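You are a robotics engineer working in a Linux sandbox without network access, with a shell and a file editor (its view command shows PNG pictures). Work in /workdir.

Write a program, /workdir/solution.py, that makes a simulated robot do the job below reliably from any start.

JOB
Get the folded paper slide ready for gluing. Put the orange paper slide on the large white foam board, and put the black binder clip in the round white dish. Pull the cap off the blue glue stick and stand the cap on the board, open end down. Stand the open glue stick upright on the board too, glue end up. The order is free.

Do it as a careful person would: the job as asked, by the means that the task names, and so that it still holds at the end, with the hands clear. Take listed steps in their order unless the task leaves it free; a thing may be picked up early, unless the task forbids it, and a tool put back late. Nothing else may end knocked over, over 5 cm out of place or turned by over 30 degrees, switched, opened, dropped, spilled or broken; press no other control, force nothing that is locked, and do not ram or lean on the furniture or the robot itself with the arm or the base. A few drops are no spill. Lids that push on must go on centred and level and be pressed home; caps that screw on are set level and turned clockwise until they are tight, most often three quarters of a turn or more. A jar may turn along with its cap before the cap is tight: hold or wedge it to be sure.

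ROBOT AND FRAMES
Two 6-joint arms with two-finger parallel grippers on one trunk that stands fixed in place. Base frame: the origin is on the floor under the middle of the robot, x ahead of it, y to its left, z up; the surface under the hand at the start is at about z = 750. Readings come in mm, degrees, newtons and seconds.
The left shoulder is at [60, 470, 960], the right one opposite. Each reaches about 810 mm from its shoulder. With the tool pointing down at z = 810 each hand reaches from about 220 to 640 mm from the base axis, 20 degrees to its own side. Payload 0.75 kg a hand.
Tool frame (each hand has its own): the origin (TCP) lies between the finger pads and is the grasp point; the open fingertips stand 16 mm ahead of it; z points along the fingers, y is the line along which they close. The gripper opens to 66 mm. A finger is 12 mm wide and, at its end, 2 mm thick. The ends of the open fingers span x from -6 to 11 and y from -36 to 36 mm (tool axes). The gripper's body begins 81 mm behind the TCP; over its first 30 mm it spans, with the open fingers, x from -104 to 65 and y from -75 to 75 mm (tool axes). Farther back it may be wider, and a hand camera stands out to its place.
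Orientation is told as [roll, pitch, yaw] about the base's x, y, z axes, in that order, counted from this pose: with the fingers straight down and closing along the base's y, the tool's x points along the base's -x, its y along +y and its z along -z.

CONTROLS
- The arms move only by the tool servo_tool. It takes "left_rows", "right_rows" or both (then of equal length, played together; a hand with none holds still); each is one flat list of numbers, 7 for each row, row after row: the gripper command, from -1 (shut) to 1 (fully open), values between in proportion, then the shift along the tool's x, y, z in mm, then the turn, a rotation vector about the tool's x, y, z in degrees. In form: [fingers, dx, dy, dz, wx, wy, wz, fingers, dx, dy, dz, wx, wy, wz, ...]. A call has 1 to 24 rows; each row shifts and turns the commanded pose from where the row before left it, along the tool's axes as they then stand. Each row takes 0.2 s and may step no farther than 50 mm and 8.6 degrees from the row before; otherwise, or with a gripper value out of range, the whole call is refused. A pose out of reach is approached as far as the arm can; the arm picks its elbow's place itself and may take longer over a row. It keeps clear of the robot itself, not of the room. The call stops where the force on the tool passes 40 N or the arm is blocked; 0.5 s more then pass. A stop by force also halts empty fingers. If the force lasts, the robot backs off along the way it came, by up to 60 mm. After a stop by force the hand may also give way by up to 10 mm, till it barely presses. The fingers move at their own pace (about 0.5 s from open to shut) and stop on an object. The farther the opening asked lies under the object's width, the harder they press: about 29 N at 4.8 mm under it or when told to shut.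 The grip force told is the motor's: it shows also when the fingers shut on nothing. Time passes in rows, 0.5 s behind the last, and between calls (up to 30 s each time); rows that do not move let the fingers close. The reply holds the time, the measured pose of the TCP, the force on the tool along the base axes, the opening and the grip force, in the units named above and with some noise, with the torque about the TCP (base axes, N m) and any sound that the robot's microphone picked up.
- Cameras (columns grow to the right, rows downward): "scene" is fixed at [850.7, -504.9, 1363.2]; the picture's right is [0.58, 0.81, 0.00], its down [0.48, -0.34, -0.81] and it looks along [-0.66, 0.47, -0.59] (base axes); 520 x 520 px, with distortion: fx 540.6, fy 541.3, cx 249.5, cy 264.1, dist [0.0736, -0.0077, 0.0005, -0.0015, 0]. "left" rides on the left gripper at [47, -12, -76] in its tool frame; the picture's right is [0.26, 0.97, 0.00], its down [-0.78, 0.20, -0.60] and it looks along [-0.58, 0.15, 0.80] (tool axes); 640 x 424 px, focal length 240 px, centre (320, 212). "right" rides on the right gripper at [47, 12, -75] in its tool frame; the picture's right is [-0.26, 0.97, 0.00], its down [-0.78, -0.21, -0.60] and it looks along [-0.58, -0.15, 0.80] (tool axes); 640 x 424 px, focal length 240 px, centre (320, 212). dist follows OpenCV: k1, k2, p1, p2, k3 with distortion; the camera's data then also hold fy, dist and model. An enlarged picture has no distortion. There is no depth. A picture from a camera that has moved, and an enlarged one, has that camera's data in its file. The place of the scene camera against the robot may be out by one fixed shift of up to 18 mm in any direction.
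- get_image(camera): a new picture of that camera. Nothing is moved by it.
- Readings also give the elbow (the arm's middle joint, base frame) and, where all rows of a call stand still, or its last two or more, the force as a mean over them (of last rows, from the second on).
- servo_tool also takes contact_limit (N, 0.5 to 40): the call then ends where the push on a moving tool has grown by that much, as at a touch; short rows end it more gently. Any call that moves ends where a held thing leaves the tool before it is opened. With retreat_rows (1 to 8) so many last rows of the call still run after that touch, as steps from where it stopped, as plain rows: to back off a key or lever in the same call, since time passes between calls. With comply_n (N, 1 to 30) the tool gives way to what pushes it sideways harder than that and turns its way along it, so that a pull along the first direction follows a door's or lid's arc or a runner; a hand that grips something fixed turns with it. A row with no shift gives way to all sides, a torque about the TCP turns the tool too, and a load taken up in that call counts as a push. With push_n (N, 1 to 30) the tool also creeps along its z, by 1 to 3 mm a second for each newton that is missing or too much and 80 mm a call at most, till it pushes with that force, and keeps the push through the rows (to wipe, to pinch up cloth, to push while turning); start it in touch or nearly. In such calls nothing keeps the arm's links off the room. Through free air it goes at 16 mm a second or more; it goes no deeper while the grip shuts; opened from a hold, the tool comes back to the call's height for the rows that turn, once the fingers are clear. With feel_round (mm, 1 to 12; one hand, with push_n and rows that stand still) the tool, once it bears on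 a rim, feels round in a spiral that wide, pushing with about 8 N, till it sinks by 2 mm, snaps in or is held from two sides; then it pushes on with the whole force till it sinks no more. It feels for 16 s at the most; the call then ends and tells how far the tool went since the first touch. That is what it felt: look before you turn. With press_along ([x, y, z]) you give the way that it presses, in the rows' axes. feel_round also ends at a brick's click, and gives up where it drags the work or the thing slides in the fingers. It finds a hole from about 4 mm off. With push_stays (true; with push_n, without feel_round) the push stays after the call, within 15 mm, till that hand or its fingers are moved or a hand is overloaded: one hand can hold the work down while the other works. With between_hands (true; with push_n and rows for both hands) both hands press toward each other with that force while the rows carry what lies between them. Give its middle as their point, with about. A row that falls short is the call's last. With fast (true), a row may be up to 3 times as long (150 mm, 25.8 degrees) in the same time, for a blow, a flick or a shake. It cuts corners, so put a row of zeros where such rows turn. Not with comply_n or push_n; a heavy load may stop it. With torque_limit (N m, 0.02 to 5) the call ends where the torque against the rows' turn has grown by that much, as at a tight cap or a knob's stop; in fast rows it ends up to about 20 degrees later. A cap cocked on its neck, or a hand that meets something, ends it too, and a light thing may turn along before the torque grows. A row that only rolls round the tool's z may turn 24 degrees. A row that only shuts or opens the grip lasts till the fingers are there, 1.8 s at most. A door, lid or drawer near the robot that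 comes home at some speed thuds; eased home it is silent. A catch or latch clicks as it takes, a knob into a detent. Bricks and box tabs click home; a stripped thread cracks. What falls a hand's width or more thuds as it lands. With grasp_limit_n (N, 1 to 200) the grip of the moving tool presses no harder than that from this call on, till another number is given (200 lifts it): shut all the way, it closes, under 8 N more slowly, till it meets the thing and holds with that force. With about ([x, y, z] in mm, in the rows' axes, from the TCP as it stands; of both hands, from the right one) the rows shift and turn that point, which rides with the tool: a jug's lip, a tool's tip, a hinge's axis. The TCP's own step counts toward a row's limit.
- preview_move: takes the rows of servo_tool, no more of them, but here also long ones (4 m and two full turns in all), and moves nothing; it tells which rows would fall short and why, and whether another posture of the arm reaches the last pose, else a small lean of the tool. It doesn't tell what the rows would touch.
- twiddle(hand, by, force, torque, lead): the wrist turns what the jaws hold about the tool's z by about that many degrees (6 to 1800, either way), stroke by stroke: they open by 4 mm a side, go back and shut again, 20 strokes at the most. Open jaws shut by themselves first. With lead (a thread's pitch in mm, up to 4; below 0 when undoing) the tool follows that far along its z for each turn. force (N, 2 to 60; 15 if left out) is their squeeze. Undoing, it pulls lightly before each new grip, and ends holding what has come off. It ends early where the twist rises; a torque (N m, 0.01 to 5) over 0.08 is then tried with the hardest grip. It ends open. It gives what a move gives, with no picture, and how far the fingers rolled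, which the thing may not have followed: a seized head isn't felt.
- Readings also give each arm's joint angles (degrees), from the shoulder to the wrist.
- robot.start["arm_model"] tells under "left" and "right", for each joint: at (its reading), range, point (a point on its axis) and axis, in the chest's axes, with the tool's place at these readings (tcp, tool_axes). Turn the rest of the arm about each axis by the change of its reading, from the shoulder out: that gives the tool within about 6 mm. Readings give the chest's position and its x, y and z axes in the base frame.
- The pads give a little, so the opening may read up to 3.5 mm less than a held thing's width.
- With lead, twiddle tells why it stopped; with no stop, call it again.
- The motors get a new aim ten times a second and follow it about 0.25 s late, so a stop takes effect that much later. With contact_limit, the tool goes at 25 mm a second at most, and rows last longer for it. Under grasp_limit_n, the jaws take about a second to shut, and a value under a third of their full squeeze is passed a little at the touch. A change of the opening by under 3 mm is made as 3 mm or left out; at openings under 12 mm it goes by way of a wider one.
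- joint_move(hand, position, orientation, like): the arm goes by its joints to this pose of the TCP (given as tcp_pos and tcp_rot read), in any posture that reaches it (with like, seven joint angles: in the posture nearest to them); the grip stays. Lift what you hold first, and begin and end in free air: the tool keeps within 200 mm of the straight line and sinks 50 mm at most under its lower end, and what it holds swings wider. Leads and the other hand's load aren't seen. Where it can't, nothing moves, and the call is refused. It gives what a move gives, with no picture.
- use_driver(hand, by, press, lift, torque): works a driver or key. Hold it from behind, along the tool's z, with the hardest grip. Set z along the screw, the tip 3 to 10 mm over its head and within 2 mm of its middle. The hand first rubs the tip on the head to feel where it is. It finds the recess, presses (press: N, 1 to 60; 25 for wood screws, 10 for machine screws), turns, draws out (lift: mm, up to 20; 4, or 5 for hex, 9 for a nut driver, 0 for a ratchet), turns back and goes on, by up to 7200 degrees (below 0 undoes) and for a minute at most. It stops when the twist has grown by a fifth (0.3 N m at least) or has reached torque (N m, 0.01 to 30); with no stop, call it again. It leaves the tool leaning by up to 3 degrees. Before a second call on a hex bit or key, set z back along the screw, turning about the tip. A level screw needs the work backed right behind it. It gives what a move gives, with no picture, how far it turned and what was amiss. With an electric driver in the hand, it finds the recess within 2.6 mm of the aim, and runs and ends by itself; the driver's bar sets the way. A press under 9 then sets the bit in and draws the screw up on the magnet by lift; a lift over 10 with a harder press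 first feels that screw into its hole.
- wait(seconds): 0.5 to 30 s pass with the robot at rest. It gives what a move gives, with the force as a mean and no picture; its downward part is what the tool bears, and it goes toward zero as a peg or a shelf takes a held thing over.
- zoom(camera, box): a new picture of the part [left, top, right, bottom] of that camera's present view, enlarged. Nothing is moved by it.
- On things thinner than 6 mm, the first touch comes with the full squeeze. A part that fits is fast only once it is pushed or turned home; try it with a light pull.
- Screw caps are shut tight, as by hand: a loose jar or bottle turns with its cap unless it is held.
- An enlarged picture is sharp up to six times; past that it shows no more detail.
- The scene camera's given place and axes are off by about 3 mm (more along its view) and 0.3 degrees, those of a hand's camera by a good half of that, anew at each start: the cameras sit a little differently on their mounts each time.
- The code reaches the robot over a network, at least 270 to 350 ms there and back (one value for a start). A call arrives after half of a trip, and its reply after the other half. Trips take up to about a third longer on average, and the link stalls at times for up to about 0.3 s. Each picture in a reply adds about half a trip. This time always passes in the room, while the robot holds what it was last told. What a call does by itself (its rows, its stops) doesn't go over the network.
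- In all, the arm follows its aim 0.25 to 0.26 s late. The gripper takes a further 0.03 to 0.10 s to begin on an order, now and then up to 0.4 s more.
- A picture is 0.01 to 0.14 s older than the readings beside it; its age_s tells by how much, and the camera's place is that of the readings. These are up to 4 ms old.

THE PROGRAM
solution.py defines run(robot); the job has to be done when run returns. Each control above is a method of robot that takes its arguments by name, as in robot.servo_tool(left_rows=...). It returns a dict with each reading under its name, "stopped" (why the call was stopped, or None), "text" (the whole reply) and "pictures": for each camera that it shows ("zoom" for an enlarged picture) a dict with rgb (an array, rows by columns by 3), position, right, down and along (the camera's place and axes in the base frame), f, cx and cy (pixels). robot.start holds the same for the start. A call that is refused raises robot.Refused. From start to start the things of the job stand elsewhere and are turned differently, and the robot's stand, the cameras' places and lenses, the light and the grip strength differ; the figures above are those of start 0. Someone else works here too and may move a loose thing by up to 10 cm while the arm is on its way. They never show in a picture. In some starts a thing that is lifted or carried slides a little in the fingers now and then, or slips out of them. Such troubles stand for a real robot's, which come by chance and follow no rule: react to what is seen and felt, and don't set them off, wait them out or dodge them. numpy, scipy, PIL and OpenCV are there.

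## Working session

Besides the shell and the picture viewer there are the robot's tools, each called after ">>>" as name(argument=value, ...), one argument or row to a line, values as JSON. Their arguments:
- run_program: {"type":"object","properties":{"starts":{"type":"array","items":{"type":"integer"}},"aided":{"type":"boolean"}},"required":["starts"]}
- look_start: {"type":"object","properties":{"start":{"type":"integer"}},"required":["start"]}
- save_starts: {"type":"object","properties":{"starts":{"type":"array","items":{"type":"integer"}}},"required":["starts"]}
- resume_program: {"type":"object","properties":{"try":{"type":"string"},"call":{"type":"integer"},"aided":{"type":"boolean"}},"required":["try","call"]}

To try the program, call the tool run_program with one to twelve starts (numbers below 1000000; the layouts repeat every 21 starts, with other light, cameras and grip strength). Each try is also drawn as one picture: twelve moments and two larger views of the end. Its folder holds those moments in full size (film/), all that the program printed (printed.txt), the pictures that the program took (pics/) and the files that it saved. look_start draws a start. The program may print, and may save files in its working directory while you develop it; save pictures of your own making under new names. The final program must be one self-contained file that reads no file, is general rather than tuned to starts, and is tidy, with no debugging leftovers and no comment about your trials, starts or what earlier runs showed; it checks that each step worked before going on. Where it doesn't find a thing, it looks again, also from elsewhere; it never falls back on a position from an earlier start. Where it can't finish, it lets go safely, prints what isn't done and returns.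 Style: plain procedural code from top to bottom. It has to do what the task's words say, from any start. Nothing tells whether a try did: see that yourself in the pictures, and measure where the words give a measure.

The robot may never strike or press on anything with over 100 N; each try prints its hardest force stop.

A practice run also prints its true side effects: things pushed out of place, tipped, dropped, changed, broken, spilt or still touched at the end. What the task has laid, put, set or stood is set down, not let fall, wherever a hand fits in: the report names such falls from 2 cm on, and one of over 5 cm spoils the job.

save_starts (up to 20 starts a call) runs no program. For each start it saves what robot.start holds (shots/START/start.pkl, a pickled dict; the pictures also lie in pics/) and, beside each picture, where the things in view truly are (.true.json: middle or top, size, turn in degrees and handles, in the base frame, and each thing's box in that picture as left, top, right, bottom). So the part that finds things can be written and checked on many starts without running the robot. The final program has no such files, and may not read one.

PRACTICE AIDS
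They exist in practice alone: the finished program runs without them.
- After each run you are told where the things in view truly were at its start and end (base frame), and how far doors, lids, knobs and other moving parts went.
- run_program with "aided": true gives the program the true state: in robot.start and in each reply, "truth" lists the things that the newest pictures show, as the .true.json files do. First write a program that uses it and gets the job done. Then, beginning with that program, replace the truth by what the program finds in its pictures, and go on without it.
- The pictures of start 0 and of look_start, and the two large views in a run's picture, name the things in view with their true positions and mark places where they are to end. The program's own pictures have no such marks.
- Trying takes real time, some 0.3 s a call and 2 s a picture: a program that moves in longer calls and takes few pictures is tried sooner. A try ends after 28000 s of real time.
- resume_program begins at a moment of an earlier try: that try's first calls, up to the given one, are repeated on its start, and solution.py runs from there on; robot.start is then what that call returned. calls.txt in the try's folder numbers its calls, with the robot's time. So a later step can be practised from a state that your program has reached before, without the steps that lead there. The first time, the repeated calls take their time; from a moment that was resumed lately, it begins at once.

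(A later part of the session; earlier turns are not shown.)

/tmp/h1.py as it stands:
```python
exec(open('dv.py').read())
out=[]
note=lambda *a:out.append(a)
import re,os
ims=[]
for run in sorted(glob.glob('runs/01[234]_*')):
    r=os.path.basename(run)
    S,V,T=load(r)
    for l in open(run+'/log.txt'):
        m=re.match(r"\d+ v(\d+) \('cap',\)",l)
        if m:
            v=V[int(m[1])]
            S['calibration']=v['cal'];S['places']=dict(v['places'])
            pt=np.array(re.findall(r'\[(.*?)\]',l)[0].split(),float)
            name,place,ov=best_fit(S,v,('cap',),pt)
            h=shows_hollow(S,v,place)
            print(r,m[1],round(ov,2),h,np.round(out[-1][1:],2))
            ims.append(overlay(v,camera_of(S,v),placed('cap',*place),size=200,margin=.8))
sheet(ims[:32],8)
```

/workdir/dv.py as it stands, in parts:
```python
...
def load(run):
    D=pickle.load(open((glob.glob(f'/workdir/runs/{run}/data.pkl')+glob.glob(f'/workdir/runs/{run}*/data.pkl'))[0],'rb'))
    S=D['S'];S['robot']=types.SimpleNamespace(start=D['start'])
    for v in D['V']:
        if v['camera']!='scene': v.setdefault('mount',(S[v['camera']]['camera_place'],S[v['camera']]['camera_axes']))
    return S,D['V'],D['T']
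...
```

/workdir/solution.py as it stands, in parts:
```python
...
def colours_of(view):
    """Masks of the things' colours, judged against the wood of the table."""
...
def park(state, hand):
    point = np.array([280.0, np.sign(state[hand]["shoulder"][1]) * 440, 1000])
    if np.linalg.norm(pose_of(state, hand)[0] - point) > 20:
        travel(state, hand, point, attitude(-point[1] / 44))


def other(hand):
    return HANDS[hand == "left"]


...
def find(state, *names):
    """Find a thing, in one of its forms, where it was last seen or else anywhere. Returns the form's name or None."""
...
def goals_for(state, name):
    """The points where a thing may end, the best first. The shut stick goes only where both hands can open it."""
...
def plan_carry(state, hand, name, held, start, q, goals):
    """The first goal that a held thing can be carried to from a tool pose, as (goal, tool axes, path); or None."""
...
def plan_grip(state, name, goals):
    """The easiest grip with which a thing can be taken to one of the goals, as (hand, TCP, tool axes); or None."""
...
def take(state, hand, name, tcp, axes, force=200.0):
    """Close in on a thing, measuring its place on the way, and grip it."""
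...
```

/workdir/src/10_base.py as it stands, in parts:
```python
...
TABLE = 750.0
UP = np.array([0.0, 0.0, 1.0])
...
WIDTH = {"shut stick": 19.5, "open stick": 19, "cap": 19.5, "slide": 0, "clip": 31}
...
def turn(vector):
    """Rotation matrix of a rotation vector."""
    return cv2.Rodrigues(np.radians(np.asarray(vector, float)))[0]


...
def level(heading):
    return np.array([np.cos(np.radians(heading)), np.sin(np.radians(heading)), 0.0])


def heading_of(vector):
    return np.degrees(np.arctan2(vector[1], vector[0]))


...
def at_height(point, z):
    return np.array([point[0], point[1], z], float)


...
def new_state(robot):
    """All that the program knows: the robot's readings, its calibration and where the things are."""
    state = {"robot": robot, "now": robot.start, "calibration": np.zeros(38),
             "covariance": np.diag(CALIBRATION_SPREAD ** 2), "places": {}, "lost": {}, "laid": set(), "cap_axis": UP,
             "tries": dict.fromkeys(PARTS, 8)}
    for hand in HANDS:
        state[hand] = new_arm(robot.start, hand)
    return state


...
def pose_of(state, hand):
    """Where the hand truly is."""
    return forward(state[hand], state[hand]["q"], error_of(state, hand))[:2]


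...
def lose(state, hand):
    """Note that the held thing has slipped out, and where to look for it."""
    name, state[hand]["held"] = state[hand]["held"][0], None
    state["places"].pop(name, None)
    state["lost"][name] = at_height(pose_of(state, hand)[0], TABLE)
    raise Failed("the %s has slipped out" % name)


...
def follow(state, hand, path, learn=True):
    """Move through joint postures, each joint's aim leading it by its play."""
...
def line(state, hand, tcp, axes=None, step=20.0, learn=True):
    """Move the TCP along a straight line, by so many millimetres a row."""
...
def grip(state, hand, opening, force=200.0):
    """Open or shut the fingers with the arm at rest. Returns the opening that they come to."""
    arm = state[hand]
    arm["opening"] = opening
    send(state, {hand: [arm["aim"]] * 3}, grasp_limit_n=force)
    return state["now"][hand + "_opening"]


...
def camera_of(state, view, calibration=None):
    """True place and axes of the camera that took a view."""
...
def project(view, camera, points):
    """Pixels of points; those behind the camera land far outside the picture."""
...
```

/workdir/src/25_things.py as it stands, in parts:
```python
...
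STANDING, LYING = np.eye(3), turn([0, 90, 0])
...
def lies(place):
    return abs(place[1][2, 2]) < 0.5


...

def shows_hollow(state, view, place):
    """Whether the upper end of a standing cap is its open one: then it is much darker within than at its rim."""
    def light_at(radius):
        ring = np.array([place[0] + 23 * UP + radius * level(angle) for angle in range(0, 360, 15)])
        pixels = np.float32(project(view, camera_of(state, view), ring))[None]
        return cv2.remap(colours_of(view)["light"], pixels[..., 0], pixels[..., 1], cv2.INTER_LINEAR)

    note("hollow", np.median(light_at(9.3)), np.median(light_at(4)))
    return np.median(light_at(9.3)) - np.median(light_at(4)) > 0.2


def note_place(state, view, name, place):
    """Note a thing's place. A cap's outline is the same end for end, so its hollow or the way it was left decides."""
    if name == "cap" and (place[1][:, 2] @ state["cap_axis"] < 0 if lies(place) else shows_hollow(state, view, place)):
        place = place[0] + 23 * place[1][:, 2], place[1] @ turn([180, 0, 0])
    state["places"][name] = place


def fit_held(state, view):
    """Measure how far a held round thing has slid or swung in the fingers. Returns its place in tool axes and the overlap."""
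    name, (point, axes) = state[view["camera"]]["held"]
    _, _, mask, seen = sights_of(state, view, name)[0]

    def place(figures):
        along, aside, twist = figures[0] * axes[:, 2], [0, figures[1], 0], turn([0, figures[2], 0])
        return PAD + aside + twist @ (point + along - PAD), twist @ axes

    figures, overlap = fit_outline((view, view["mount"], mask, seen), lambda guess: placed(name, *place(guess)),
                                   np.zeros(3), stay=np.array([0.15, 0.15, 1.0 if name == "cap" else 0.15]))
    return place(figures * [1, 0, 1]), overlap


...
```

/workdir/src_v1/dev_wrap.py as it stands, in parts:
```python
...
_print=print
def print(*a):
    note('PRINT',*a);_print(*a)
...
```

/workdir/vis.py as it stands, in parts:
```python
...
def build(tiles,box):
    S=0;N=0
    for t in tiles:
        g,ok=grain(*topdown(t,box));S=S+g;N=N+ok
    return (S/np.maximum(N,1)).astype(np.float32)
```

```bash
cd /workdir && python3 - <<'EOF'
import json,os
L={}
for k in sorted(map(int,os.listdir('shots'))):
    T={t['name']:t for t in json.load(open(f'shots/{k}/pics/000_scene.true.json'))['things']}
    L[k]=[round(x) for x in T['binder clip']['centre'][:2]+T['ramekin']['centre'][:2]]
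print(L)
open('src/dev_fault.py','w').write(open('src/dev_wrap.py').read()+'''
LAYOUTS=%r
'''%L+r'''
FAULTS={}
exec(%r)
''' % '' )
EOF
cat > mkfault.py <<'EOF'
import json,os,sys
L={}
for k in sorted(map(int,os.listdir('shots'))):
    T={t['name']:t for t in json.load(open(f'shots/{k}/pics/000_scene.true.json'))['things']}
    L[k]=[round(x) for x in T['binder clip']['centre'][:2]+T['ramekin']['centre'][:2]]
F=eval(sys.argv[1])
open('src/dev_fault.py','w').write(open('src/dev_wrap.py').read()+'\nLAYOUTS=%r\nFAULTS=%r\n'%(L,F)+open('src/fault_body.txt').read())
os.system('./build.sh dev_fault.py')
EOF
cat > src/fault_body.txt <<'EOF'
ARMED=[]
def truth_line(reply,names=('glue stick','glue stick cap','binder clip','paper slide','ramekin')):
    tr=reply.get('truth') or []
    tr=tr['things'] if isinstance(tr,dict) else tr
    return '; '.join('%s %s y%s t%s'%(t['name'],np.int32(t['centre']),t.get('yaw'),t.get('tilt')) for t in tr if t['name'] in names and 'centre' in t)
_get_ready=get_ready
def get_ready(state):
    tr=state['robot'].start['truth'];tr=tr['things'] if isinstance(tr,dict) else tr
    T={t['name']:t for t in tr}
    key=np.array(T['binder clip']['centre'][:2]+T['ramekin']['centre'][:2])
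    k=min(LAYOUTS,key=lambda k:np.linalg.norm(key-LAYOUTS[k]))
    ARMED.extend(FAULTS.get(k,[]));_print('layout',k,ARMED)
    _get_ready(state)
def fires(f):
    if f in ARMED:
        ARMED.remove(f);note('FAULT',f);return True
_survey=survey
def survey(state):
    _survey(state)
    note('TRUTH',truth_line(state['robot'].get_image(camera='scene')))
def drop(state,hand):
    grip(state,hand,min(66,WIDTH[state[hand]['held'][0]]+20));grip(state,hand,0);lose(state,hand)
def lay(state,hand,yaws):
    name,held=state[hand]['held']
    goals=[(at_height(p,755+10.5),turn([0,0,y])@LYING) for p,_ in goals_for(state,name) for y in yaws]
    global goals_for_
    keep=globals()['goals_for'];globals()['goals_for']=lambda s,n:goals
    try: _set_down(state,hand,[])
    finally: globals()['goals_for']=keep
_set_down=set_down
def set_down(state,hand,fallbacks):
    name,held=state[hand]['held']
    if fires('drop '+name):
        goal,axes,path=plan_carry(state,hand,name,held,pose_of(state,hand),state[hand]['q'],goals_for(state,name)+fallbacks)
        park(state,other(hand))
        follow(state,hand,path[:max(4,len(path)*6//10)]);drop(state,hand)
    if fires('topple '+name):
        tcp,axes=pose_of(state,hand);line(state,hand,tcp+12*UP,axes@turn([0,28,0]),step=8);drop(state,hand)
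    if fires('invert '+name):
        lay(state,hand,[90,60,120,-90]);state['cap_axis']=-state['cap_axis'];state['places'].pop('cap');state['laid'].discard('cap');return
    if name=='clip' and fires('dish'):
        p,a=state['places']['dish'];state['places']['dish']=p+[50,60,0],a
    if fires('board '+name):
        p,a=state['places']['board'];state['places']['board']=p+([-40,-80,0] if name!='slide' else [50,70,0]),a
    _set_down(state,hand,fallbacks)
_see_to=see_to
def see_to(state,*names):
    r=_see_to(state,*names)
    if r and names==('cap',) and fires('topple open'):
        find(state,'open stick');hand,tcp,axes=plan_grip(state,'open stick',goals_for(state,'open stick'))
        park(state,other(hand));take(state,hand,'open stick',tcp,axes)
        tcp,axes=pose_of(state,hand);line(state,hand,tcp+12*UP,axes@turn([0,28,0]),step=8);drop(state,hand)
    return r
EOF
python3 - <<'EOF'
import re
p='/workdir/src/25_things.py'
s=open(p).read()
old=s[s.index('def shows_hollow'):s.index('def fit_held')]
new='''def shows_hollow(state, view, place):
    """Whether the upper end of a standing cap is its open one: it is then no brighter than the cap's side."""
    camera = camera_of(state, view)
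    toward = heading_of(camera[0] - place[0])
    face = [place[0] + 23 * UP + radius * level(angle) for radius in (2, 5) for angle in range(0, 360, 30)]
    side = [place[0] + z * UP + 10 * level(toward + angle) for z in (6, 12) for angle in range(-40, 41, 20)]

    def light_at(points):
        pixels = np.float32(project(view, camera, points))[None]
        return np.median(cv2.remap(colours_of(view)["light"], pixels[..., 0], pixels[..., 1], cv2.INTER_LINEAR))

    note("hollow", light_at(face), light_at(side))
    return light_at(face) - light_at(side) < 0.15


def note_place(state, view, name, place):
    """Note a thing's place. A cap's outline is the same end for end, so the way it was left decides, or its hollow."""
    if name == "cap":
        state["cap_fell"] |= lies(place)
        if place[1][:, 2] @ state["cap_axis"] < 0 if lies(place) else state["cap_fell"] and shows_hollow(state, view, place):
            place = place[0] + 23 * place[1][:, 2], place[1] @ turn([180, 0, 0])
    state["places"][name] = place


'''
s=s.replace(old,new);open(p,'w').write(s)
p='/workdir/src/10_base.py'
s=open(p).read()
s=s.replace('''"lost": {}, "laid": set(), "cap_axis": UP,
             "tries"''','''"lost": {}, "laid": set(),
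             "cap_axis": UP, "cap_fell": False, "tries"''')
s=s.replace('''    state["lost"][name] = at_height(pose_of(state, hand)[0], TABLE)
''','''    state["lost"][name] = at_height(pose_of(state, hand)[0], TABLE)
    state["cap_fell"] |= name == "cap"
''')
open(p,'w').write(s)
EOF
python3 /tmp/h1.py | head -32; python3 mkfault.py "{11:['invert cap'],12:['drop cap'],15:['topple shut stick','drop slide'],16:['topple open','drop clip'],17:['dish','board shut stick'],18:['topple cap','board slide'],19:['drop shut stick','topple clip']}"; python3 -c "import ast;ast.parse(open('/workdir/solution.py').read())"
```

```text
012_start0 30 0.86 False [-0.44 -0.88]
012_start0 60 0.85 False [-0.43 -0.92]
013_start1 28 0.93 False [-0.38 -0.89]
013_start1 72 0.93 False [-0.37 -0.89]
013_start2 28 0.79 False [-0.39 -0.89]
013_start2 174 0.81 False [-0.39 -0.87]
013_start3 29 0.88 False [-0.32 -0.82]
013_start3 181 0.89 False [-0.32 -0.82]
013_start4 28 0.9 False [-0.49 -1.02]
013_start4 58 0.9 False [-0.49 -1.05]
013_start5 28 0.89 False [-0.38 -0.91]
013_start5 69 0.88 False [-0.39 -0.91]
013_start6 28 0.87 False [-0.41 -0.91]
013_start6 161 0.86 False [-0.41 -0.94]
014_start1 28 0.94 False [-0.38 -0.88]
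014_start1 58 0.93 False [-0.37 -0.91]
014_start10 31 0.88 False [-0.49 -1.  ]
014_start10 62 0.88 False [-0.48 -1.02]
014_start13 30 0.92 False [-0.45 -0.85]
014_start13 69 0.92 False [-0.45 -0.94]
014_start14 28 0.87 False [-0.46 -0.95]
014_start14 69 0.87 False [-0.48 -1.  ]
014_start6 28 0.87 False [-0.42 -0.91]
014_start6 159 0.87 False [-0.41 -0.93]
014_start7 28 0.88 False [-0.44 -1.  ]
014_start7 174 0.88 False [-0.43 -1.03]
014_start8 28 0.91 False [-0.45 -0.95]
014_start8 58 0.91 False [-0.44 -0.96]
014_start9 29 0.89 False [-0.45 -1.02]
014_start9 68 0.89 False [-0.46 -1.01]Traceback (most recent call last):
  File "<stdin>", line 5, in <module>
KeyError: 'binder clip'
Traceback (most recent call last):
  File "/workdir/mkfault.py", line 5, in <module>
    L[k]=[round(x) for x in T['binder clip']['centre'][:2]+T['ramekin']['centre'][:2]]
                            ~^^^^^^^^^^^^^^^
KeyError: 'binder clip'
```

```bash
cd /workdir && sed -i "s/T\['binder clip'\]\['centre'\]\[:2\]+T\['ramekin'\]\['centre'\]\[:2\]/T['glue stick']['centre'][:2]+T['ramekin']['centre'][:2]/" mkfault.py src/fault_body.txt && sed -i "s#T={t\['name'\]:t for t in json.load(open(f'shots/{k}/pics/000_scene.true.json'))\['things'\]}#T={t['name']:t for c in('scene','left','right') for t in json.load(open(f'shots/{k}/pics/000_{c}.true.json'))['things']}#" mkfault.py && python3 mkfault.py "{11:['invert cap'],12:['drop cap'],15:['topple shut stick','drop slide'],16:['topple open','drop clip'],17:['dish','board shut stick'],18:['topple cap','board slide'],19:['drop shut stick','topple clip']}"; python3 -c "import ast;ast.parse(open('/workdir/solution.py').read())"; grep -n "^LAYOUTS" solution.py; grep -n "truth" src/dev_collect.py | head
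```

```text
1499:LAYOUTS={0: [380, -30, 345, -339], 1: [430, -80, 344, -186], 2: [380, -30, 275, -128], 3: [380, 20, 426, -148], 4: [380, -30, 250, -193], 5: [380, 20, 364, -102], 6: [380, 20, 405, -73], 7: [380, 20, 317, -243], 8: [380, -80, 284, -242], 9: [380, 20, 285, -251], 10: [380, -30, 331, -339], 11: [380, -30, 424, -115], 12: [380, -80, 291, -285], 13: [380, -30, 246, -256], 14: [380, 20, 314, -80], 15: [380, -30, 373, -176], 16: [380, -80, 257, -283], 17: [430, -30, 390, -112], 18: [380, -30, 382, -182], 19: [380, -80, 344, -171]}
6:    for t in robot.start['truth']: T.setdefault(t['name'],{}).update(t)
```

>>> run_program(
  starts=[11,12,15,16,17,18,19],
  aided=true,
)

```text
start 11: the program ran to its end; ended at 704 s after 358 calls; force stops 0; side effects: glue stick/cap tipped; picture: runs/015_start11/film.png
truly, at the start (base frame, mm): paper slide middle [506.0, 63.0, 761.0], its own corners [[450.0, 108.0, 758.0], [435.0, 73.0, 758.0], [544.0, 32.0, 750.0], [555.0, 57.0, 750.0]], 75% lying open; foam base board top [320.0, 200.0, 755.0], turned -90.0 degrees; binder clip middle [474.0, -1.0, 758.0], turned -136.0 degrees; ramekin middle [424.0, -115.0, 773.0], turned 48.0 degrees; glue stick middle [380.0, -30.0, 791.0], turned -90.0 degrees; glue stick cap middle [380.0, -30.0, 822.0], turned -90.0 degrees; blue glue stick knob middle [380.0, -30.0, 756.0], turned to -0.0 degrees (shut 0.0, open 720.0); black binder clip upper wire middle [469.0, -6.0, 766.0], turned to -0.0 degrees (shut 0.0, open 160.0); black binder clip lower wire middle [465.0, -9.0, 751.0], turned to -0.0 degrees (shut 0.0, open 160.0); black binder clip jaw middle [475.0, 0.0, 758.0], turned to -0.0 degrees (shut 0.0, open 38.0); foam base board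 middle [320.0, 200.0, 752.0], turned -90.0 degrees; paper swim ring middle [543.0, -102.0, 750.0], its own corners [[532.0, -91.0, 750.0], [532.0, -113.0, 750.0], [554.0, -113.0, 750.0], [554.0, -91.0, 750.0]], 100% lying open; paper air bed middle [546.0, -98.0, 750.0], its own corners [[530.0, -93.0, 750.0], [536.0, -112.0, 750.0], [566.0, -101.0, 750.0], [560.0, -83.0, 750.0]], 100% lying open; paper parasol middle [612.0, -126.0, 774.0], turned -75.0 degrees; wooden parasol stand middle [500.0, -345.0, 763.0], turned -90.0 degrees; paper swim ring middle [430.0, -385.0, 750.0], its own corners [[419.0, -374.0, 750.0], [419.0, -396.0, 750.0], [441.0, -396.0, 750.0], [441.0, -374.0, 750.0]], 100% lying open
truly, at the end (base frame, mm): paper slide middle [330.0, 250.0, 766.0], its own corners [[271.0, 291.0, 763.0], [259.0, 254.0, 763.0], [370.0, 222.0, 755.0], [380.0, 248.0, 755.0]], 74% lying open; foam base board top [319.0, 200.0, 755.0], turned -90.0 degrees; binder clip middle [424.0, -120.0, 766.0], turned -134.0 degrees; ramekin middle [424.0, -115.0, 773.0], turned 48.0 degrees; glue stick middle [318.0, 128.0, 796.0], turned -81.0 degrees; paper swim ring middle [430.0, -385.0, 750.0], its own corners [[419.0, -374.0, 750.0], [419.0, -396.0, 750.0], [441.0, -396.0, 750.0], [441.0, -374.0, 750.0]], 100% lying open; paper swim ring middle [435.0, -315.0, 750.0], its own corners [[424.0, -304.0, 750.0], [424.0, -326.0, 750.0], [446.0, -326.0, 750.0], [446.0, -304.0, 750.0]], 100% lying open; wooden parasol stand middle [500.0, -345.0, 763.0], turned -90.0 degrees; craft paper sheet middle [512.0, 485.0, 750.0], its own corners [[411.0, 564.0, 750.0], [403.0, 417.0, 750.0], [613.0, 406.0, 750.0], [621.0, 553.0, 750.0]], 100% lying open; foam base board middle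 [319.0, 200.0, 752.0], turned -90.0 degrees; blue glue stick glue middle [318.0, 128.0, 805.0], slid to -0.0 (shut 0.0, open 8.0); blue glue stick knob middle [318.0, 128.0, 761.0], turned to 0.0 degrees (shut 0.0, open 720.0); hot glue rod middle [647.0, -502.0, 868.0], slid to 0.0 (shut 0.0, open 45.0); glue gun switch middle [653.0, -541.0, 889.0], slid to 0.0 (shut 0.0, open 8.0); craft paper sheet middle [515.0, 655.0, 750.0], its own corners [[408.0, 725.0, 751.0], [413.0, 577.0, 750.0], [623.0, 585.0, 750.0], [617.0, 733.0, 750.0]], 100% lying open; glue stick cap middle [315.0, 104.0, 766.0], turned -3.0 degrees
truly, parts that move: blue glue stick knob turns from 0 (shut) to 720 (open) degrees: -0 at the start, -0 to -0 on the way, 0 at the end; black binder clip upper wire turns from 0 (shut) to 160 (open) degrees: -0 at the start, -0 to -0 on the way, -0 at the end; black binder clip lower wire turns from 0 (shut) to 160 (open) degrees: -0 at the start, -0 to 0.1 on the way, -0 at the end; black binder clip jaw turns from 0 (shut) to 38 (open) degrees: -0 at the start, -0 to -0 on the way, -0 at the end; hot glue rod slides from 0 (shut) to 45 (open) mm: 0 at the start, 0 to 0 on the way, 0 at the end; glue gun switch slides from 0 (shut) to 8 (open) mm: 0 at the start, 0 to 0 on the way, 0 at the end; glue gun trigger slides from 0 (shut) to 10 (open) mm: -0 at the start, -0 to -0 on the way, -0 at the end; blue glue stick glue slides from 0 (shut) to 8 (open) mm: -0 at the start, -0 to -0 on the way, -0 at the end
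layout 11 ['invert cap']
there is no way to carry the cap
the cap is no longer where it was
the cap is no longer where it was
the cap is no longer where it was
the cap is no longer where it was
the cap is no longer where it was
the cap is no longer where it was
the cap is no longer where it was
the cap is no longer where it was
not done: standing the cap on the board

start 12: the program ran to its end; ended at 517 s after 291 calls; force stops 0; side effects: glue stick/cap tipped; picture: runs/015_start12/film.png
truly, at the start (base frame, mm): paper slide middle [506.0, 13.0, 761.0], its own corners [[450.0, 58.0, 758.0], [435.0, 23.0, 758.0], [544.0, -18.0, 750.0], [555.0, 7.0, 750.0]], 75% lying open; foam base board top [320.0, 150.0, 755.0], turned -90.0 degrees; binder clip middle [495.0, -145.0, 758.0], turned 0.0 degrees; ramekin middle [291.0, -285.0, 773.0], turned -91.0 degrees; glue stick middle [380.0, -80.0, 791.0], turned -90.0 degrees; glue stick cap middle [380.0, -80.0, 822.0], turned -90.0 degrees; foam base board middle [320.0, 150.0, 752.0], turned -90.0 degrees; blue glue stick knob middle [380.0, -80.0, 756.0], turned to -0.0 degrees (shut 0.0, open 720.0); black binder clip upper wire middle [502.0, -145.0, 766.0], turned to -0.0 degrees (shut 0.0, open 160.0); black binder clip jaw middle [493.0, -145.0, 758.0], turned to -0.0 degrees (shut 0.0, open 38.0); black binder clip lower wire middle [507.0, -145.0, 751.0], turned to -0.0 degrees (shut 0.0, open 160.0); paper swim ring middle [543.0, -152.0, 750.0], its own corners [[532.0, -141.0, 750.0], [532.0, -163.0, 750.0], [554.0, -163.0, 750.0], [554.0, -141.0, 750.0]], 100% lying open; paper air bed middle [546.0, -148.0, 750.0], its own corners [[530.0, -143.0, 750.0], [536.0, -162.0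, 750.0], [566.0, -151.0, 750.0], [560.0, -133.0, 750.0]], 100% lying open; paper swim ring middle [435.0, -365.0, 750.0], its own corners [[424.0, -354.0, 750.0], [424.0, -376.0, 750.0], [446.0, -376.0, 750.0], [446.0, -354.0, 750.0]], 100% lying open; paper pool middle [618.0, 235.0, 767.0], turned -80.0 degrees; paper parasol middle [612.0, -176.0, 774.0], turned -75.0 degrees
truly, at the end (base frame, mm): paper slide middle [328.0, 202.0, 766.0], its own corners [[270.0, 243.0, 763.0], [257.0, 207.0, 763.0], [368.0, 173.0, 755.0], [377.0, 199.0, 755.0]], 74% lying open; binder clip middle [295.0, -282.0, 766.0], turned 1.0 degrees; ramekin middle [292.0, -284.0, 773.0], turned -90.0 degrees; glue stick middle [323.0, 68.0, 796.0], turned -71.0 degrees; black binder clip upper wire middle [302.0, -282.0, 774.0], turned to -0.0 degrees (shut 0.0, open 160.0); black binder clip jaw middle [293.0, -282.0, 766.0], turned to -0.0 degrees (shut 0.0, open 38.0); black binder clip lower wire middle [307.0, -282.0, 759.0], turned to -0.0 degrees (shut 0.0, open 160.0); paper swim ring middle [430.0, -435.0, 750.0], its own corners [[419.0, -424.0, 750.0], [419.0, -446.0, 750.0], [441.0, -446.0, 750.0], [441.0, -424.0, 750.0]], 100% lying open; paper swim ring middle [435.0, -365.0, 750.0], its own corners [[424.0, -354.0, 750.0], [424.0, -376.0, 750.0], [446.0, -376.0, 750.0], [446.0, -354.0, 750.0]], 100% lying open; wooden parasol stand middle [500.0, -395.0, 763.0], turned -90.0 degrees; craft paper sheet middle [512.0, 435.0, 750.0], its own corners [[411.0, 514.0, 750.0], [403.0, 367.0, 750.0], [613.0, 356.0, 750.0], [621.0, 503.0, 750.0]], 100% lying open; craft paper sheet middle [515.0, 605.0, 750.0], its own corners [[408.0, 675.0, 751.0], [413.0, 527.0, 750.0],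 [623.0, 535.0, 750.0], [617.0, 683.0, 750.0]], 100% lying open; foam base board middle [321.0, 149.0, 752.0], turned -90.0 degrees; hot glue rod middle [647.0, -552.0, 868.0], slid to 0.0 (shut 0.0, open 45.0); glue gun switch middle [653.0, -591.0, 889.0], slid to 0.0 (shut 0.0, open 8.0); blue glue stick glue middle [323.0, 68.0, 805.0], slid to 0.0 (shut 0.0, open 8.0)
truly, parts that move: blue glue stick knob turns from 0 (shut) to 720 (open) degrees: -0 at the start, -0 to 0.1 on the way, 0.1 at the end; black binder clip upper wire turns from 0 (shut) to 160 (open) degrees: -0 at the start, -0 to -0 on the way, -0 at the end; black binder clip jaw turns from 0 (shut) to 38 (open) degrees: -0 at the start, -0 to -0 on the way, -0 at the end; black binder clip lower wire turns from 0 (shut) to 160 (open) degrees: -0 at the start, -0 to 0.1 on the way, -0 at the end; hot glue rod slides from 0 (shut) to 45 (open) mm: 0 at the start, 0 to 0 on the way, 0 at the end; glue gun switch slides from 0 (shut) to 8 (open) mm: 0 at the start, 0 to 0 on the way, 0 at the end; blue glue stick glue slides from 0 (shut) to 8 (open) mm: 0 at the start, 0 to 0 on the way, 0 at the end
layout 12 ['drop cap']
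the cap has slipped out
all done

start 15: the program ran to its end; ended at 1886 s after 929 calls; force stops 0; side effects: none; picture: runs/015_start15/film.png
truly, at the start (base frame, mm): paper slide middle [506.0, 63.0, 761.0], its own corners [[450.0, 108.0, 758.0], [435.0, 73.0, 758.0], [544.0, 32.0, 750.0], [555.0, 57.0, 750.0]], 75% lying open; foam base board top [320.0, 200.0, 755.0], turned -90.0 degrees; binder clip middle [493.0, -17.0, 758.0], turned 22.0 degrees; ramekin middle [373.0, -176.0, 773.0], turned 69.0 degrees; glue stick middle [380.0, -30.0, 791.0], turned -90.0 degrees; glue stick cap middle [380.0, -30.0, 822.0], turned -90.0 degrees; blue glue stick knob middle [380.0, -30.0, 756.0], turned to -0.0 degrees (shut 0.0, open 720.0); foam base board middle [320.0, 200.0, 752.0], turned -90.0 degrees; black binder clip upper wire middle [499.0, -15.0, 766.0], turned to -0.0 degrees (shut 0.0, open 160.0); black binder clip jaw middle [491.0, -18.0, 758.0], turned to -0.0 degrees (shut 0.0, open 38.0); paper swim ring middle [435.0, -315.0, 750.0], its own corners [[424.0, -304.0, 750.0], [424.0, -326.0, 750.0], [446.0, -326.0, 750.0], [446.0, -304.0, 750.0]], 100% lying open; black binder clip lower wire middle [504.0, -12.0, 751.0], turned to -0.0 degrees (shut 0.0, open 160.0); paper swim ring middle [543.0, -102.0, 750.0], its own corners [[532.0, -91.0, 750.0], [532.0, -113.0, 750.0], [554.0, -113.0, 750.0], [554.0, -91.0, 750.0]], 100% lying open; paper air bed middle [546.0, -98.0, 750.0], its own corners [[530.0, -93.0, 750.0], [536.0, -112.0, 750.0], [566.0, -101.0, 750.0], [560.0, -83.0, 750.0]], 100% lying open; wooden parasol stand middle [500.0, -345.0, 763.0], turned -90.0 degrees; paper swim ring middle [430.0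, -385.0, 750.0], its own corners [[419.0, -374.0, 750.0], [419.0, -396.0, 750.0], [441.0, -396.0, 750.0], [441.0, -374.0, 750.0]], 100% lying open
truly, at the end (base frame, mm): paper slide middle [325.0, 251.0, 764.0], its own corners [[261.0, 285.0, 763.0], [253.0, 247.0, 763.0], [370.0, 228.0, 755.0], [375.0, 255.0, 755.0]], 74% lying open; foam base board top [320.0, 200.0, 755.0], turned -90.0 degrees; binder clip middle [368.0, -180.0, 766.0], turned 29.0 degrees; ramekin middle [373.0, -176.0, 773.0], turned 69.0 degrees; glue stick middle [380.0, -30.0, 791.0], turned -90.0 degrees; paper swim ring middle [430.0, -385.0, 750.0], its own corners [[419.0, -374.0, 750.0], [419.0, -396.0, 750.0], [441.0, -396.0, 750.0], [441.0, -374.0, 750.0]], 100% lying open; paper swim ring middle [435.0, -315.0, 750.0], its own corners [[424.0, -304.0, 750.0], [424.0, -326.0, 750.0], [446.0, -326.0, 750.0], [446.0, -304.0, 750.0]], 100% lying open; wooden parasol stand middle [500.0, -345.0, 763.0], turned -90.0 degrees; foam base board middle [320.0, 200.0, 752.0], turned -90.0 degrees; black binder clip upper wire middle [374.0, -177.0, 774.0], turned to -0.0 degrees (shut 0.0, open 160.0); black binder clip jaw middle [367.0, -181.0, 766.0], turned to -0.0 degrees (shut 0.0, open 38.0); craft paper sheet middle [512.0, 485.0, 750.0], its own corners [[411.0, 564.0, 750.0], [403.0, 417.0, 750.0], [613.0, 406.0, 750.0], [621.0, 553.0, 750.0]], 100% lying open; black binder clip lower wire middle [379.0, -175.0, 759.0], turned to -0.0 degrees (shut 0.0, open 160.0); hot glue rod middle [647.0, -502.0, 868.0], slid to 0.0 (shut 0.0, open 45.0); glue gun switch middle [653.0, -541.0, 889.0], slid to 0.0 (shut 0.0, open 8.0); craft paper sheet middle [515.0, 655.0, 750.0], its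 own corners [[408.0, 725.0, 751.0], [413.0, 577.0, 750.0], [623.0, 585.0, 750.0], [617.0, 733.0, 750.0]], 100% lying open
truly, parts that move: blue glue stick knob turns from 0 (shut) to 720 (open) degrees: -0 at the start, -0 to -0 on the way, -0 at the end; black binder clip upper wire turns from 0 (shut) to 160 (open) degrees: -0 at the start, -0 to -0 on the way, -0 at the end; black binder clip jaw turns from 0 (shut) to 38 (open) degrees: -0 at the start, -0 to -0 on the way, -0 at the end; black binder clip lower wire turns from 0 (shut) to 160 (open) degrees: -0 at the start, -0 to 0.1 on the way, -0 at the end; hot glue rod slides from 0 (shut) to 45 (open) mm: 0 at the start, 0 to 0 on the way, 0 at the end; glue gun switch slides from 0 (shut) to 8 (open) mm: 0 at the start, 0 to 0 on the way, 0 at the end; glue gun trigger slides from 0 (shut) to 10 (open) mm: -0 at the start, -0 to -0 on the way, -0 at the end
layout 15 ['topple shut stick', 'drop slide']
the shut stick is not to be found
the shut stick is not to be found
the shut stick is not to be found
the shut stick is not to be found
the shut stick is not to be found
the shut stick is not to be found
the shut stick is not to be found
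the shut stick is not to be found
the slide has slipped out
the dish has been moved
not done: standing the open glue stick on the board; standing the cap on the board

start 16: the program ran to its end; ended at 691 s after 373 calls; force stops 0; side effects: glue stick tipped; glue stick was let fall 3 cm into its place; picture: runs/015_start16/film.png
truly, at the start (base frame, mm): paper slide middle [506.0, 13.0, 761.0], its own corners [[450.0, 58.0, 758.0], [435.0, 23.0, 758.0], [544.0, -18.0, 750.0], [555.0, 7.0, 750.0]], 75% lying open; foam base board top [320.0, 150.0, 755.0], turned -90.0 degrees; binder clip middle [496.0, -61.0, 758.0], turned 68.0 degrees; ramekin middle [257.0, -283.0, 773.0], turned 39.0 degrees; glue stick middle [380.0, -80.0, 791.0], turned -90.0 degrees; foam base board middle [320.0, 150.0, 752.0], turned -90.0 degrees; glue stick cap middle [380.0, -80.0, 822.0], turned -90.0 degrees; blue glue stick knob middle [380.0, -80.0, 756.0], turned to -0.0 degrees (shut 0.0, open 720.0); paper pool middle [618.0, 235.0, 767.0], turned -80.0 degrees; black binder clip upper wire middle [498.0, -55.0, 766.0], turned to -0.0 degrees (shut 0.0, open 160.0); black binder clip lower wire middle [501.0, -50.0, 751.0], turned to -0.0 degrees (shut 0.0, open 160.0); black binder clip jaw middle [495.0, -63.0, 758.0], turned to -0.0 degrees (shut 0.0, open 38.0); craft paper sheet middle [512.0, 435.0, 750.0], its own corners [[411.0, 514.0, 750.0], [403.0, 367.0, 750.0], [613.0, 356.0, 750.0], [621.0, 503.0, 750.0]], 100% lying open; paper swim ring middle [543.0, -152.0, 750.0], its own corners [[532.0, -141.0, 750.0], [532.0, -163.0, 750.0], [554.0, -163.0, 750.0], [554.0, -141.0, 750.0]], 100% lying open; paper air bed middle [546.0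, -148.0, 750.0], its own corners [[530.0, -143.0, 750.0], [536.0, -162.0, 750.0], [566.0, -151.0, 750.0], [560.0, -133.0, 750.0]], 100% lying open; paper swim ring middle [435.0, -365.0, 750.0], its own corners [[424.0, -354.0, 750.0], [424.0, -376.0, 750.0], [446.0, -376.0, 750.0], [446.0, -354.0, 750.0]], 100% lying open
truly, at the end (base frame, mm): paper slide middle [340.0, 202.0, 766.0], its own corners [[281.0, 243.0, 763.0], [268.0, 207.0, 763.0], [379.0, 173.0, 755.0], [389.0, 199.0, 755.0]], 73% lying open; foam base board top [330.0, 150.0, 755.0], turned -90.0 degrees; binder clip middle [261.0, -284.0, 761.0], turned 104.0 degrees; ramekin middle [259.0, -282.0, 773.0], turned 38.0 degrees; glue stick middle [330.0, 48.0, 765.0], turned 14.0 degrees; black binder clip lower wire middle [260.0, -280.0, 774.0], turned to -0.0 degrees (shut 0.0, open 160.0); paper swim ring middle [430.0, -435.0, 750.0], its own corners [[419.0, -424.0, 750.0], [419.0, -446.0, 750.0], [441.0, -446.0, 750.0], [441.0, -424.0, 750.0]], 100% lying open; black binder clip upper wire middle [258.0, -274.0, 759.0], turned to -0.0 degrees (shut 0.0, open 160.0); paper swim ring middle [435.0, -365.0, 750.0], its own corners [[424.0, -354.0, 750.0], [424.0, -376.0, 750.0], [446.0, -376.0, 750.0], [446.0, -354.0, 750.0]], 100% lying open; wooden parasol stand middle [500.0, -395.0, 763.0], turned -90.0 degrees; craft paper sheet middle [512.0, 435.0, 750.0], its own corners [[411.0, 514.0, 750.0], [403.0, 367.0, 750.0], [613.0, 356.0, 750.0], [621.0, 503.0, 750.0]], 100% lying open; foam base board middle [330.0, 150.0, 752.0], turned -90.0 degrees; craft paper sheet middle [515.0, 605.0, 750.0], its own corners [[408.0, 675.0, 751.0], [413.0, 527.0, 750.0], [623.0, 535.0, 750.0],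 [617.0, 683.0, 750.0]], 100% lying open; glue stick cap middle [329.0, 122.0, 766.0], turned -71.0 degrees; hot glue rod middle [647.0, -552.0, 868.0], slid to 0.0 (shut 0.0, open 45.0); glue gun switch middle [653.0, -591.0, 889.0], slid to 0.0 (shut 0.0, open 8.0)
truly, parts that move: blue glue stick knob turns from 0 (shut) to 720 (open) degrees: -0 at the start, -0 to -0 on the way, 0 at the end; black binder clip upper wire turns from 0 (shut) to 160 (open) degrees: -0 at the start, -0 to 0.1 on the way, -0 at the end; black binder clip lower wire turns from 0 (shut) to 160 (open) degrees: -0 at the start, -0 to -0 on the way, -0 at the end; black binder clip jaw turns from 0 (shut) to 38 (open) degrees: -0 at the start, -0 to -0 on the way, -0 at the end; hot glue rod slides from 0 (shut) to 45 (open) mm: 0 at the start, 0 to 0 on the way, 0 at the end; glue gun switch slides from 0 (shut) to 8 (open) mm: 0 at the start, 0 to 0 on the way, 0 at the end; blue glue stick glue slides from 0 (shut) to 8 (open) mm: -0 at the start, -0 to -0 on the way, 0 at the end
layout 16 ['topple open', 'drop clip']
the open stick has slipped out
the clip has slipped out
the shut stick is no longer where it was
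the shut stick is no longer where it was
the shut stick is no longer where it was
the shut stick is no longer where it was
the shut stick is no longer where it was
the shut stick is no longer where it was
not done: standing the open glue stick on the board; standing the cap on the board

start 17: the program did not end by itself; ended at 660 s after 351 calls; force stops 0; side effects: none; picture: runs/015_start17/film.png
truly, at the start (base frame, mm): paper slide middle [556.0, 63.0, 761.0], its own corners [[500.0, 108.0, 758.0], [485.0, 73.0, 758.0], [594.0, 32.0, 750.0], [605.0, 57.0, 750.0]], 75% lying open; foam base board top [370.0, 200.0, 755.0], turned -90.0 degrees; binder clip middle [553.0, -127.0, 758.0], turned 106.0 degrees; ramekin middle [390.0, -112.0, 773.0], turned -110.0 degrees; glue stick middle [430.0, -30.0, 791.0], turned -90.0 degrees; glue stick cap middle [430.0, -30.0, 822.0], turned -90.0 degrees; blue glue stick knob middle [430.0, -30.0, 756.0], turned to -0.0 degrees (shut 0.0, open 720.0); black binder clip upper wire middle [551.0, -121.0, 766.0], turned to -0.0 degrees (shut 0.0, open 160.0); black binder clip jaw middle [554.0, -129.0, 758.0], turned to -0.0 degrees (shut 0.0, open 38.0); paper swim ring middle [485.0, -315.0, 750.0], its own corners [[474.0, -304.0, 750.0], [474.0, -326.0, 750.0], [496.0, -326.0, 750.0], [496.0, -304.0, 750.0]], 100% lying open; black binder clip lower wire middle [550.0, -115.0, 751.0], turned to -0.0 degrees (shut 0.0, open 160.0); paper swim ring middle [593.0, -102.0, 750.0], its own corners [[582.0, -91.0, 750.0], [582.0, -113.0, 750.0], [604.0, -113.0, 750.0], [604.0, -91.0, 750.0]], 100% lying open; paper air bed middle [596.0, -98.0, 750.0], its own corners [[580.0, -93.0,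 750.0], [586.0, -112.0, 750.0], [616.0, -101.0, 750.0], [610.0, -83.0, 750.0]], 100% lying open; wooden parasol stand middle [550.0, -345.0, 763.0], turned -90.0 degrees; paper swim ring middle [480.0, -385.0, 750.0], its own corners [[469.0, -374.0, 750.0], [469.0, -396.0, 750.0], [491.0, -396.0, 750.0], [491.0, -374.0, 750.0]], 100% lying open; foam base board middle [370.0, 200.0, 752.0], turned -90.0 degrees
truly, at the end (base frame, mm): paper slide middle [373.0, 248.0, 765.0], its own corners [[314.0, 288.0, 763.0], [302.0, 252.0, 763.0], [414.0, 220.0, 755.0], [423.0, 246.0, 755.0]], 74% lying open; foam base board top [365.0, 200.0, 755.0], turned -90.0 degrees; binder clip middle [393.0, -116.0, 766.0], turned 47.0 degrees; ramekin middle [391.0, -112.0, 773.0], turned -111.0 degrees; glue stick middle [369.0, 116.0, 796.0], turned -90.0 degrees; black binder clip upper wire middle [397.0, -111.0, 774.0], turned to -0.0 degrees (shut 0.0, open 160.0); black binder clip jaw middle [391.0, -117.0, 766.0], turned to -0.0 degrees (shut 0.0, open 38.0); black binder clip lower wire middle [401.0, -107.0, 759.0], turned to -0.0 degrees (shut 0.0, open 160.0); paper swim ring middle [485.0, -315.0, 750.0], its own corners [[474.0, -304.0, 750.0], [474.0, -326.0, 750.0], [496.0, -326.0, 750.0], [496.0, -304.0, 750.0]], 100% lying open; blue glue stick glue middle [369.0, 116.0, 805.0], slid to 0.0 (shut 0.0, open 8.0); paper swim ring middle [593.0, -102.0, 750.0], its own corners [[582.0, -91.0, 750.0], [582.0, -113.0, 750.0], [604.0, -113.0, 750.0], [604.0, -91.0, 750.0]], 100% lying open; paper air bed middle [596.0, -98.0, 750.0], its own corners [[580.0, -93.0, 750.0], [586.0, -112.0, 750.0], [616.0, -101.0, 750.0], [610.0, -83.0, 750.0]], 100% lying open; blue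 glue stick knob middle [369.0, 116.0, 761.0], turned to 0.0 degrees (shut 0.0, open 720.0); wooden parasol stand middle [550.0, -345.0, 763.0], turned -90.0 degrees; paper swim ring middle [480.0, -385.0, 750.0], its own corners [[469.0, -374.0, 750.0], [469.0, -396.0, 750.0], [491.0, -396.0, 750.0], [491.0, -374.0, 750.0]], 100% lying open; paper parasol middle [662.0, -126.0, 774.0], turned -75.0 degrees
truly, parts that move: blue glue stick knob turns from 0 (shut) to 720 (open) degrees: -0 at the start, -0 to -0 on the way, 0 at the end; black binder clip upper wire turns from 0 (shut) to 160 (open) degrees: -0 at the start, -0 to -0 on the way, -0 at the end; black binder clip jaw turns from 0 (shut) to 38 (open) degrees: -0 at the start, -0 to -0 on the way, -0 at the end; black binder clip lower wire turns from 0 (shut) to 160 (open) degrees: -0 at the start, -0 to 0.1 on the way, -0 at the end; hot glue rod slides from 0 (shut) to 45 (open) mm: 0 at the start, 0 to 0 on the way, 0 at the end; glue gun switch slides from 0 (shut) to 8 (open) mm: 0 at the start, 0 to 0 on the way, 0 at the end; blue glue stick glue slides from 0 (shut) to 8 (open) mm: 0 at the start, 0 to 0 on the way, 0 at the end
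layout 17 ['dish', 'board shut stick']
the board has been moved
the dish has been moved
the clip is not to be found
the clip is not to be found
the clip is not to be found
the clip is not to be found

start 18: the program ran to its end; ended at 759 s after 407 calls; force stops 0; side effects: glue stick/cap tipped; picture: runs/015_start18/film.png
truly, at the start (base frame, mm): paper slide middle [506.0, 63.0, 761.0], its own corners [[450.0, 108.0, 758.0], [435.0, 73.0, 758.0], [544.0, 32.0, 750.0], [555.0, 57.0, 750.0]], 75% lying open; foam base board top [320.0, 200.0, 755.0], turned -90.0 degrees; binder clip middle [539.0, 0.0, 758.0], turned 22.0 degrees; ramekin middle [382.0, -182.0, 773.0], turned -102.0 degrees; glue stick middle [380.0, -30.0, 791.0], turned -90.0 degrees; glue stick cap middle [380.0, -30.0, 822.0], turned -90.0 degrees; foam base board middle [320.0, 200.0, 752.0], turned -90.0 degrees; blue glue stick knob middle [380.0, -30.0, 756.0], turned to -0.0 degrees (shut 0.0, open 720.0); paper swim ring middle [435.0, -315.0, 750.0], its own corners [[424.0, -304.0, 750.0], [424.0, -326.0, 750.0], [446.0, -326.0, 750.0], [446.0, -304.0, 750.0]], 100% lying open; paper swim ring middle [543.0, -102.0, 750.0], its own corners [[532.0, -91.0, 750.0], [532.0, -113.0, 750.0], [554.0, -113.0, 750.0], [554.0, -91.0, 750.0]], 100% lying open; paper air bed middle [546.0, -98.0, 750.0], its own corners [[530.0, -93.0, 750.0], [536.0, -112.0, 750.0], [566.0, -101.0, 750.0], [560.0, -83.0, 750.0]], 100% lying open; black binder clip upper wire middle [545.0, 2.0, 766.0], turned to -0.0 degrees (shut 0.0, open 160.0); black binder clip jaw middle [537.0, -1.0, 758.0], turned to -0.0 degrees (shut 0.0, open 38.0); wooden parasol stand middle [500.0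, -345.0, 763.0], turned -90.0 degrees; paper swim ring middle [430.0, -385.0, 750.0], its own corners [[419.0, -374.0, 750.0], [419.0, -396.0, 750.0], [441.0, -396.0, 750.0], [441.0, -374.0, 750.0]], 100% lying open; black binder clip lower wire middle [550.0, 4.0, 751.0], turned to -0.0 degrees (shut 0.0, open 160.0)
truly, at the end (base frame, mm): paper slide middle [327.0, 244.0, 766.0], its own corners [[267.0, 284.0, 763.0], [255.0, 247.0, 763.0], [368.0, 217.0, 755.0], [376.0, 243.0, 755.0]], 73% lying open; foam base board top [320.0, 200.0, 755.0], turned -90.0 degrees; binder clip middle [382.0, -184.0, 766.0], turned 22.0 degrees; ramekin middle [382.0, -182.0, 773.0], turned -102.0 degrees; glue stick middle [323.0, 120.0, 796.0], turned -90.0 degrees; paper swim ring middle [430.0, -385.0, 750.0], its own corners [[419.0, -374.0, 750.0], [419.0, -396.0, 750.0], [441.0, -396.0, 750.0], [441.0, -374.0, 750.0]], 100% lying open; paper swim ring middle [435.0, -315.0, 750.0], its own corners [[424.0, -304.0, 750.0], [424.0, -326.0, 750.0], [446.0, -326.0, 750.0], [446.0, -304.0, 750.0]], 100% lying open; wooden parasol stand middle [500.0, -345.0, 763.0], turned -90.0 degrees; craft paper sheet middle [512.0, 485.0, 750.0], its own corners [[411.0, 564.0, 750.0], [403.0, 417.0, 750.0], [613.0, 406.0, 750.0], [621.0, 553.0, 750.0]], 100% lying open; foam base board middle [320.0, 200.0, 752.0], turned -90.0 degrees; black binder clip upper wire middle [388.0, -181.0, 774.0], turned to -0.0 degrees (shut 0.0, open 160.0); black binder clip jaw middle [380.0, -185.0, 766.0], turned to -0.0 degrees (shut 0.0, open 38.0); blue glue stick glue middle [323.0, 120.0, 805.0], slid to 0.0 (shut 0.0, open 8.0); hot glue rod middle [647.0, -502.0, 868.0], slid to 0.0 (shut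 0.0, open 45.0); blue glue stick knob middle [323.0, 120.0, 761.0], turned to 0.2 degrees (shut 0.0, open 720.0); glue gun switch middle [653.0, -541.0, 889.0], slid to 0.0 (shut 0.0, open 8.0)
truly, parts that move: blue glue stick knob turns from 0 (shut) to 720 (open) degrees: -0 at the start, -0 to 0.3 on the way, 0.2 at the end; black binder clip upper wire turns from 0 (shut) to 160 (open) degrees: -0 at the start, -0 to -0 on the way, -0 at the end; black binder clip jaw turns from 0 (shut) to 38 (open) degrees: -0 at the start, -0 to -0 on the way, -0 at the end; black binder clip lower wire turns from 0 (shut) to 160 (open) degrees: -0 at the start, -0 to 0.1 on the way, -0 at the end; hot glue rod slides from 0 (shut) to 45 (open) mm: 0 at the start, 0 to 0 on the way, 0 at the end; glue gun switch slides from 0 (shut) to 8 (open) mm: 0 at the start, 0 to 0 on the way, 0 at the end; glue gun trigger slides from 0 (shut) to 10 (open) mm: -0 at the start, -0 to -0 on the way, -0 at the end; blue glue stick glue slides from 0 (shut) to 8 (open) mm: 0 at the start, 0 to 0 on the way, 0 at the end
layout 18 ['topple cap', 'board slide']
the cap has slipped out
the cap has been moved
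the cap has been moved
the cap has been moved
the cap has been moved
the cap has been moved
the cap has been moved
the cap has been moved
the cap has been moved
not done: standing the cap on the board

start 19: the program ran to its end; ended at 1010 s after 509 calls; force stops 0; side effects: none; picture: runs/015_start19/film.png
truly, at the start (base frame, mm): paper slide middle [506.0, 13.0, 761.0], its own corners [[450.0, 58.0, 758.0], [435.0, 23.0, 758.0], [544.0, -18.0, 750.0], [555.0, 7.0, 750.0]], 75% lying open; foam base board top [320.0, 150.0, 755.0], turned -90.0 degrees; binder clip middle [468.0, -43.0, 758.0], turned -10.0 degrees; ramekin middle [344.0, -171.0, 773.0], turned -81.0 degrees; glue stick middle [380.0, -80.0, 791.0], turned -90.0 degrees; glue stick cap middle [380.0, -80.0, 822.0], turned -90.0 degrees; foam base board middle [320.0, 150.0, 752.0], turned -90.0 degrees; blue glue stick knob middle [380.0, -80.0, 756.0], turned to -0.0 degrees (shut 0.0, open 720.0); black binder clip upper wire middle [474.0, -44.0, 766.0], turned to -0.0 degrees (shut 0.0, open 160.0); black binder clip jaw middle [466.0, -43.0, 758.0], turned to -0.0 degrees (shut 0.0, open 38.0); paper swim ring middle [435.0, -365.0, 750.0], its own corners [[424.0, -354.0, 750.0], [424.0, -376.0, 750.0], [446.0, -376.0, 750.0], [446.0, -354.0, 750.0]], 100% lying open; paper swim ring middle [543.0, -152.0, 750.0], its own corners [[532.0, -141.0, 750.0], [532.0, -163.0, 750.0], [554.0, -163.0, 750.0], [554.0, -141.0, 750.0]], 100% lying open; paper air bed middle [546.0, -148.0, 750.0], its own corners [[530.0, -143.0, 750.0], [536.0, -162.0, 750.0], [566.0, -151.0, 750.0], [560.0, -133.0, 750.0]], 100% lying open; black binder clip lower wire middle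 [480.0, -45.0, 751.0], turned to -0.0 degrees (shut 0.0, open 160.0); paper parasol middle [612.0, -176.0, 774.0], turned -75.0 degrees; paper swim ring middle [430.0, -435.0, 750.0], its own corners [[419.0, -424.0, 750.0], [419.0, -446.0, 750.0], [441.0, -446.0, 750.0], [441.0, -424.0, 750.0]], 100% lying open
truly, at the end (base frame, mm): paper slide middle [327.0, 199.0, 766.0], its own corners [[270.0, 242.0, 763.0], [255.0, 206.0, 763.0], [366.0, 168.0, 755.0], [376.0, 194.0, 755.0]], 74% lying open; foam base board top [320.0, 150.0, 755.0], turned -90.0 degrees; binder clip middle [347.0, -172.0, 766.0], turned -11.0 degrees; ramekin middle [344.0, -171.0, 773.0], turned -81.0 degrees; glue stick middle [319.0, 66.0, 796.0], turned -91.0 degrees; paper swim ring middle [430.0, -435.0, 750.0], its own corners [[419.0, -424.0, 750.0], [419.0, -446.0, 750.0], [441.0, -446.0, 750.0], [441.0, -424.0, 750.0]], 100% lying open; paper swim ring middle [435.0, -365.0, 750.0], its own corners [[424.0, -354.0, 750.0], [424.0, -376.0, 750.0], [446.0, -376.0, 750.0], [446.0, -354.0, 750.0]], 100% lying open; wooden parasol stand middle [500.0, -395.0, 763.0], turned -90.0 degrees; black binder clip upper wire middle [353.0, -173.0, 774.0], turned to -0.0 degrees (shut 0.0, open 160.0); black binder clip jaw middle [345.0, -171.0, 766.0], turned to -0.0 degrees (shut 0.0, open 38.0); foam base board middle [320.0, 150.0, 752.0], turned -90.0 degrees; glue stick cap middle [322.0, 123.0, 766.0], turned -95.0 degrees; hot glue rod middle [647.0, -552.0, 868.0], slid to 0.0 (shut 0.0, open 45.0); glue gun switch middle [653.0, -591.0, 889.0], slid to 0.0 (shut 0.0, open 8.0); blue glue stick glue middle [319.0, 66.0, 805.0], slid to -0.0 (shut 0.0, open 8.0); blue glue stick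 knob middle [319.0, 66.0, 761.0], turned to 0.0 degrees (shut 0.0, open 720.0)
truly, parts that move: blue glue stick knob turns from 0 (shut) to 720 (open) degrees: -0 at the start, -0 to -0 on the way, 0 at the end; black binder clip upper wire turns from 0 (shut) to 160 (open) degrees: -0 at the start, -0 to -0 on the way, -0 at the end; black binder clip jaw turns from 0 (shut) to 38 (open) degrees: -0 at the start, -0 to -0 on the way, -0 at the end; black binder clip lower wire turns from 0 (shut) to 160 (open) degrees: -0 at the start, -0 to 0.1 on the way, -0 at the end; hot glue rod slides from 0 (shut) to 45 (open) mm: 0 at the start, 0 to 0 on the way, 0 at the end; glue gun switch slides from 0 (shut) to 8 (open) mm: 0 at the start, 0 to 0 on the way, 0 at the end; blue glue stick glue slides from 0 (shut) to 8 (open) mm: -0 at the start, -0 to -0 on the way, -0 at the end
layout 19 ['drop shut stick', 'topple clip']
the shut stick has slipped out
a place is out of the right hand's reach
the clip is not to be found
the clip is not to be found
the clip is not to be found
all done
```

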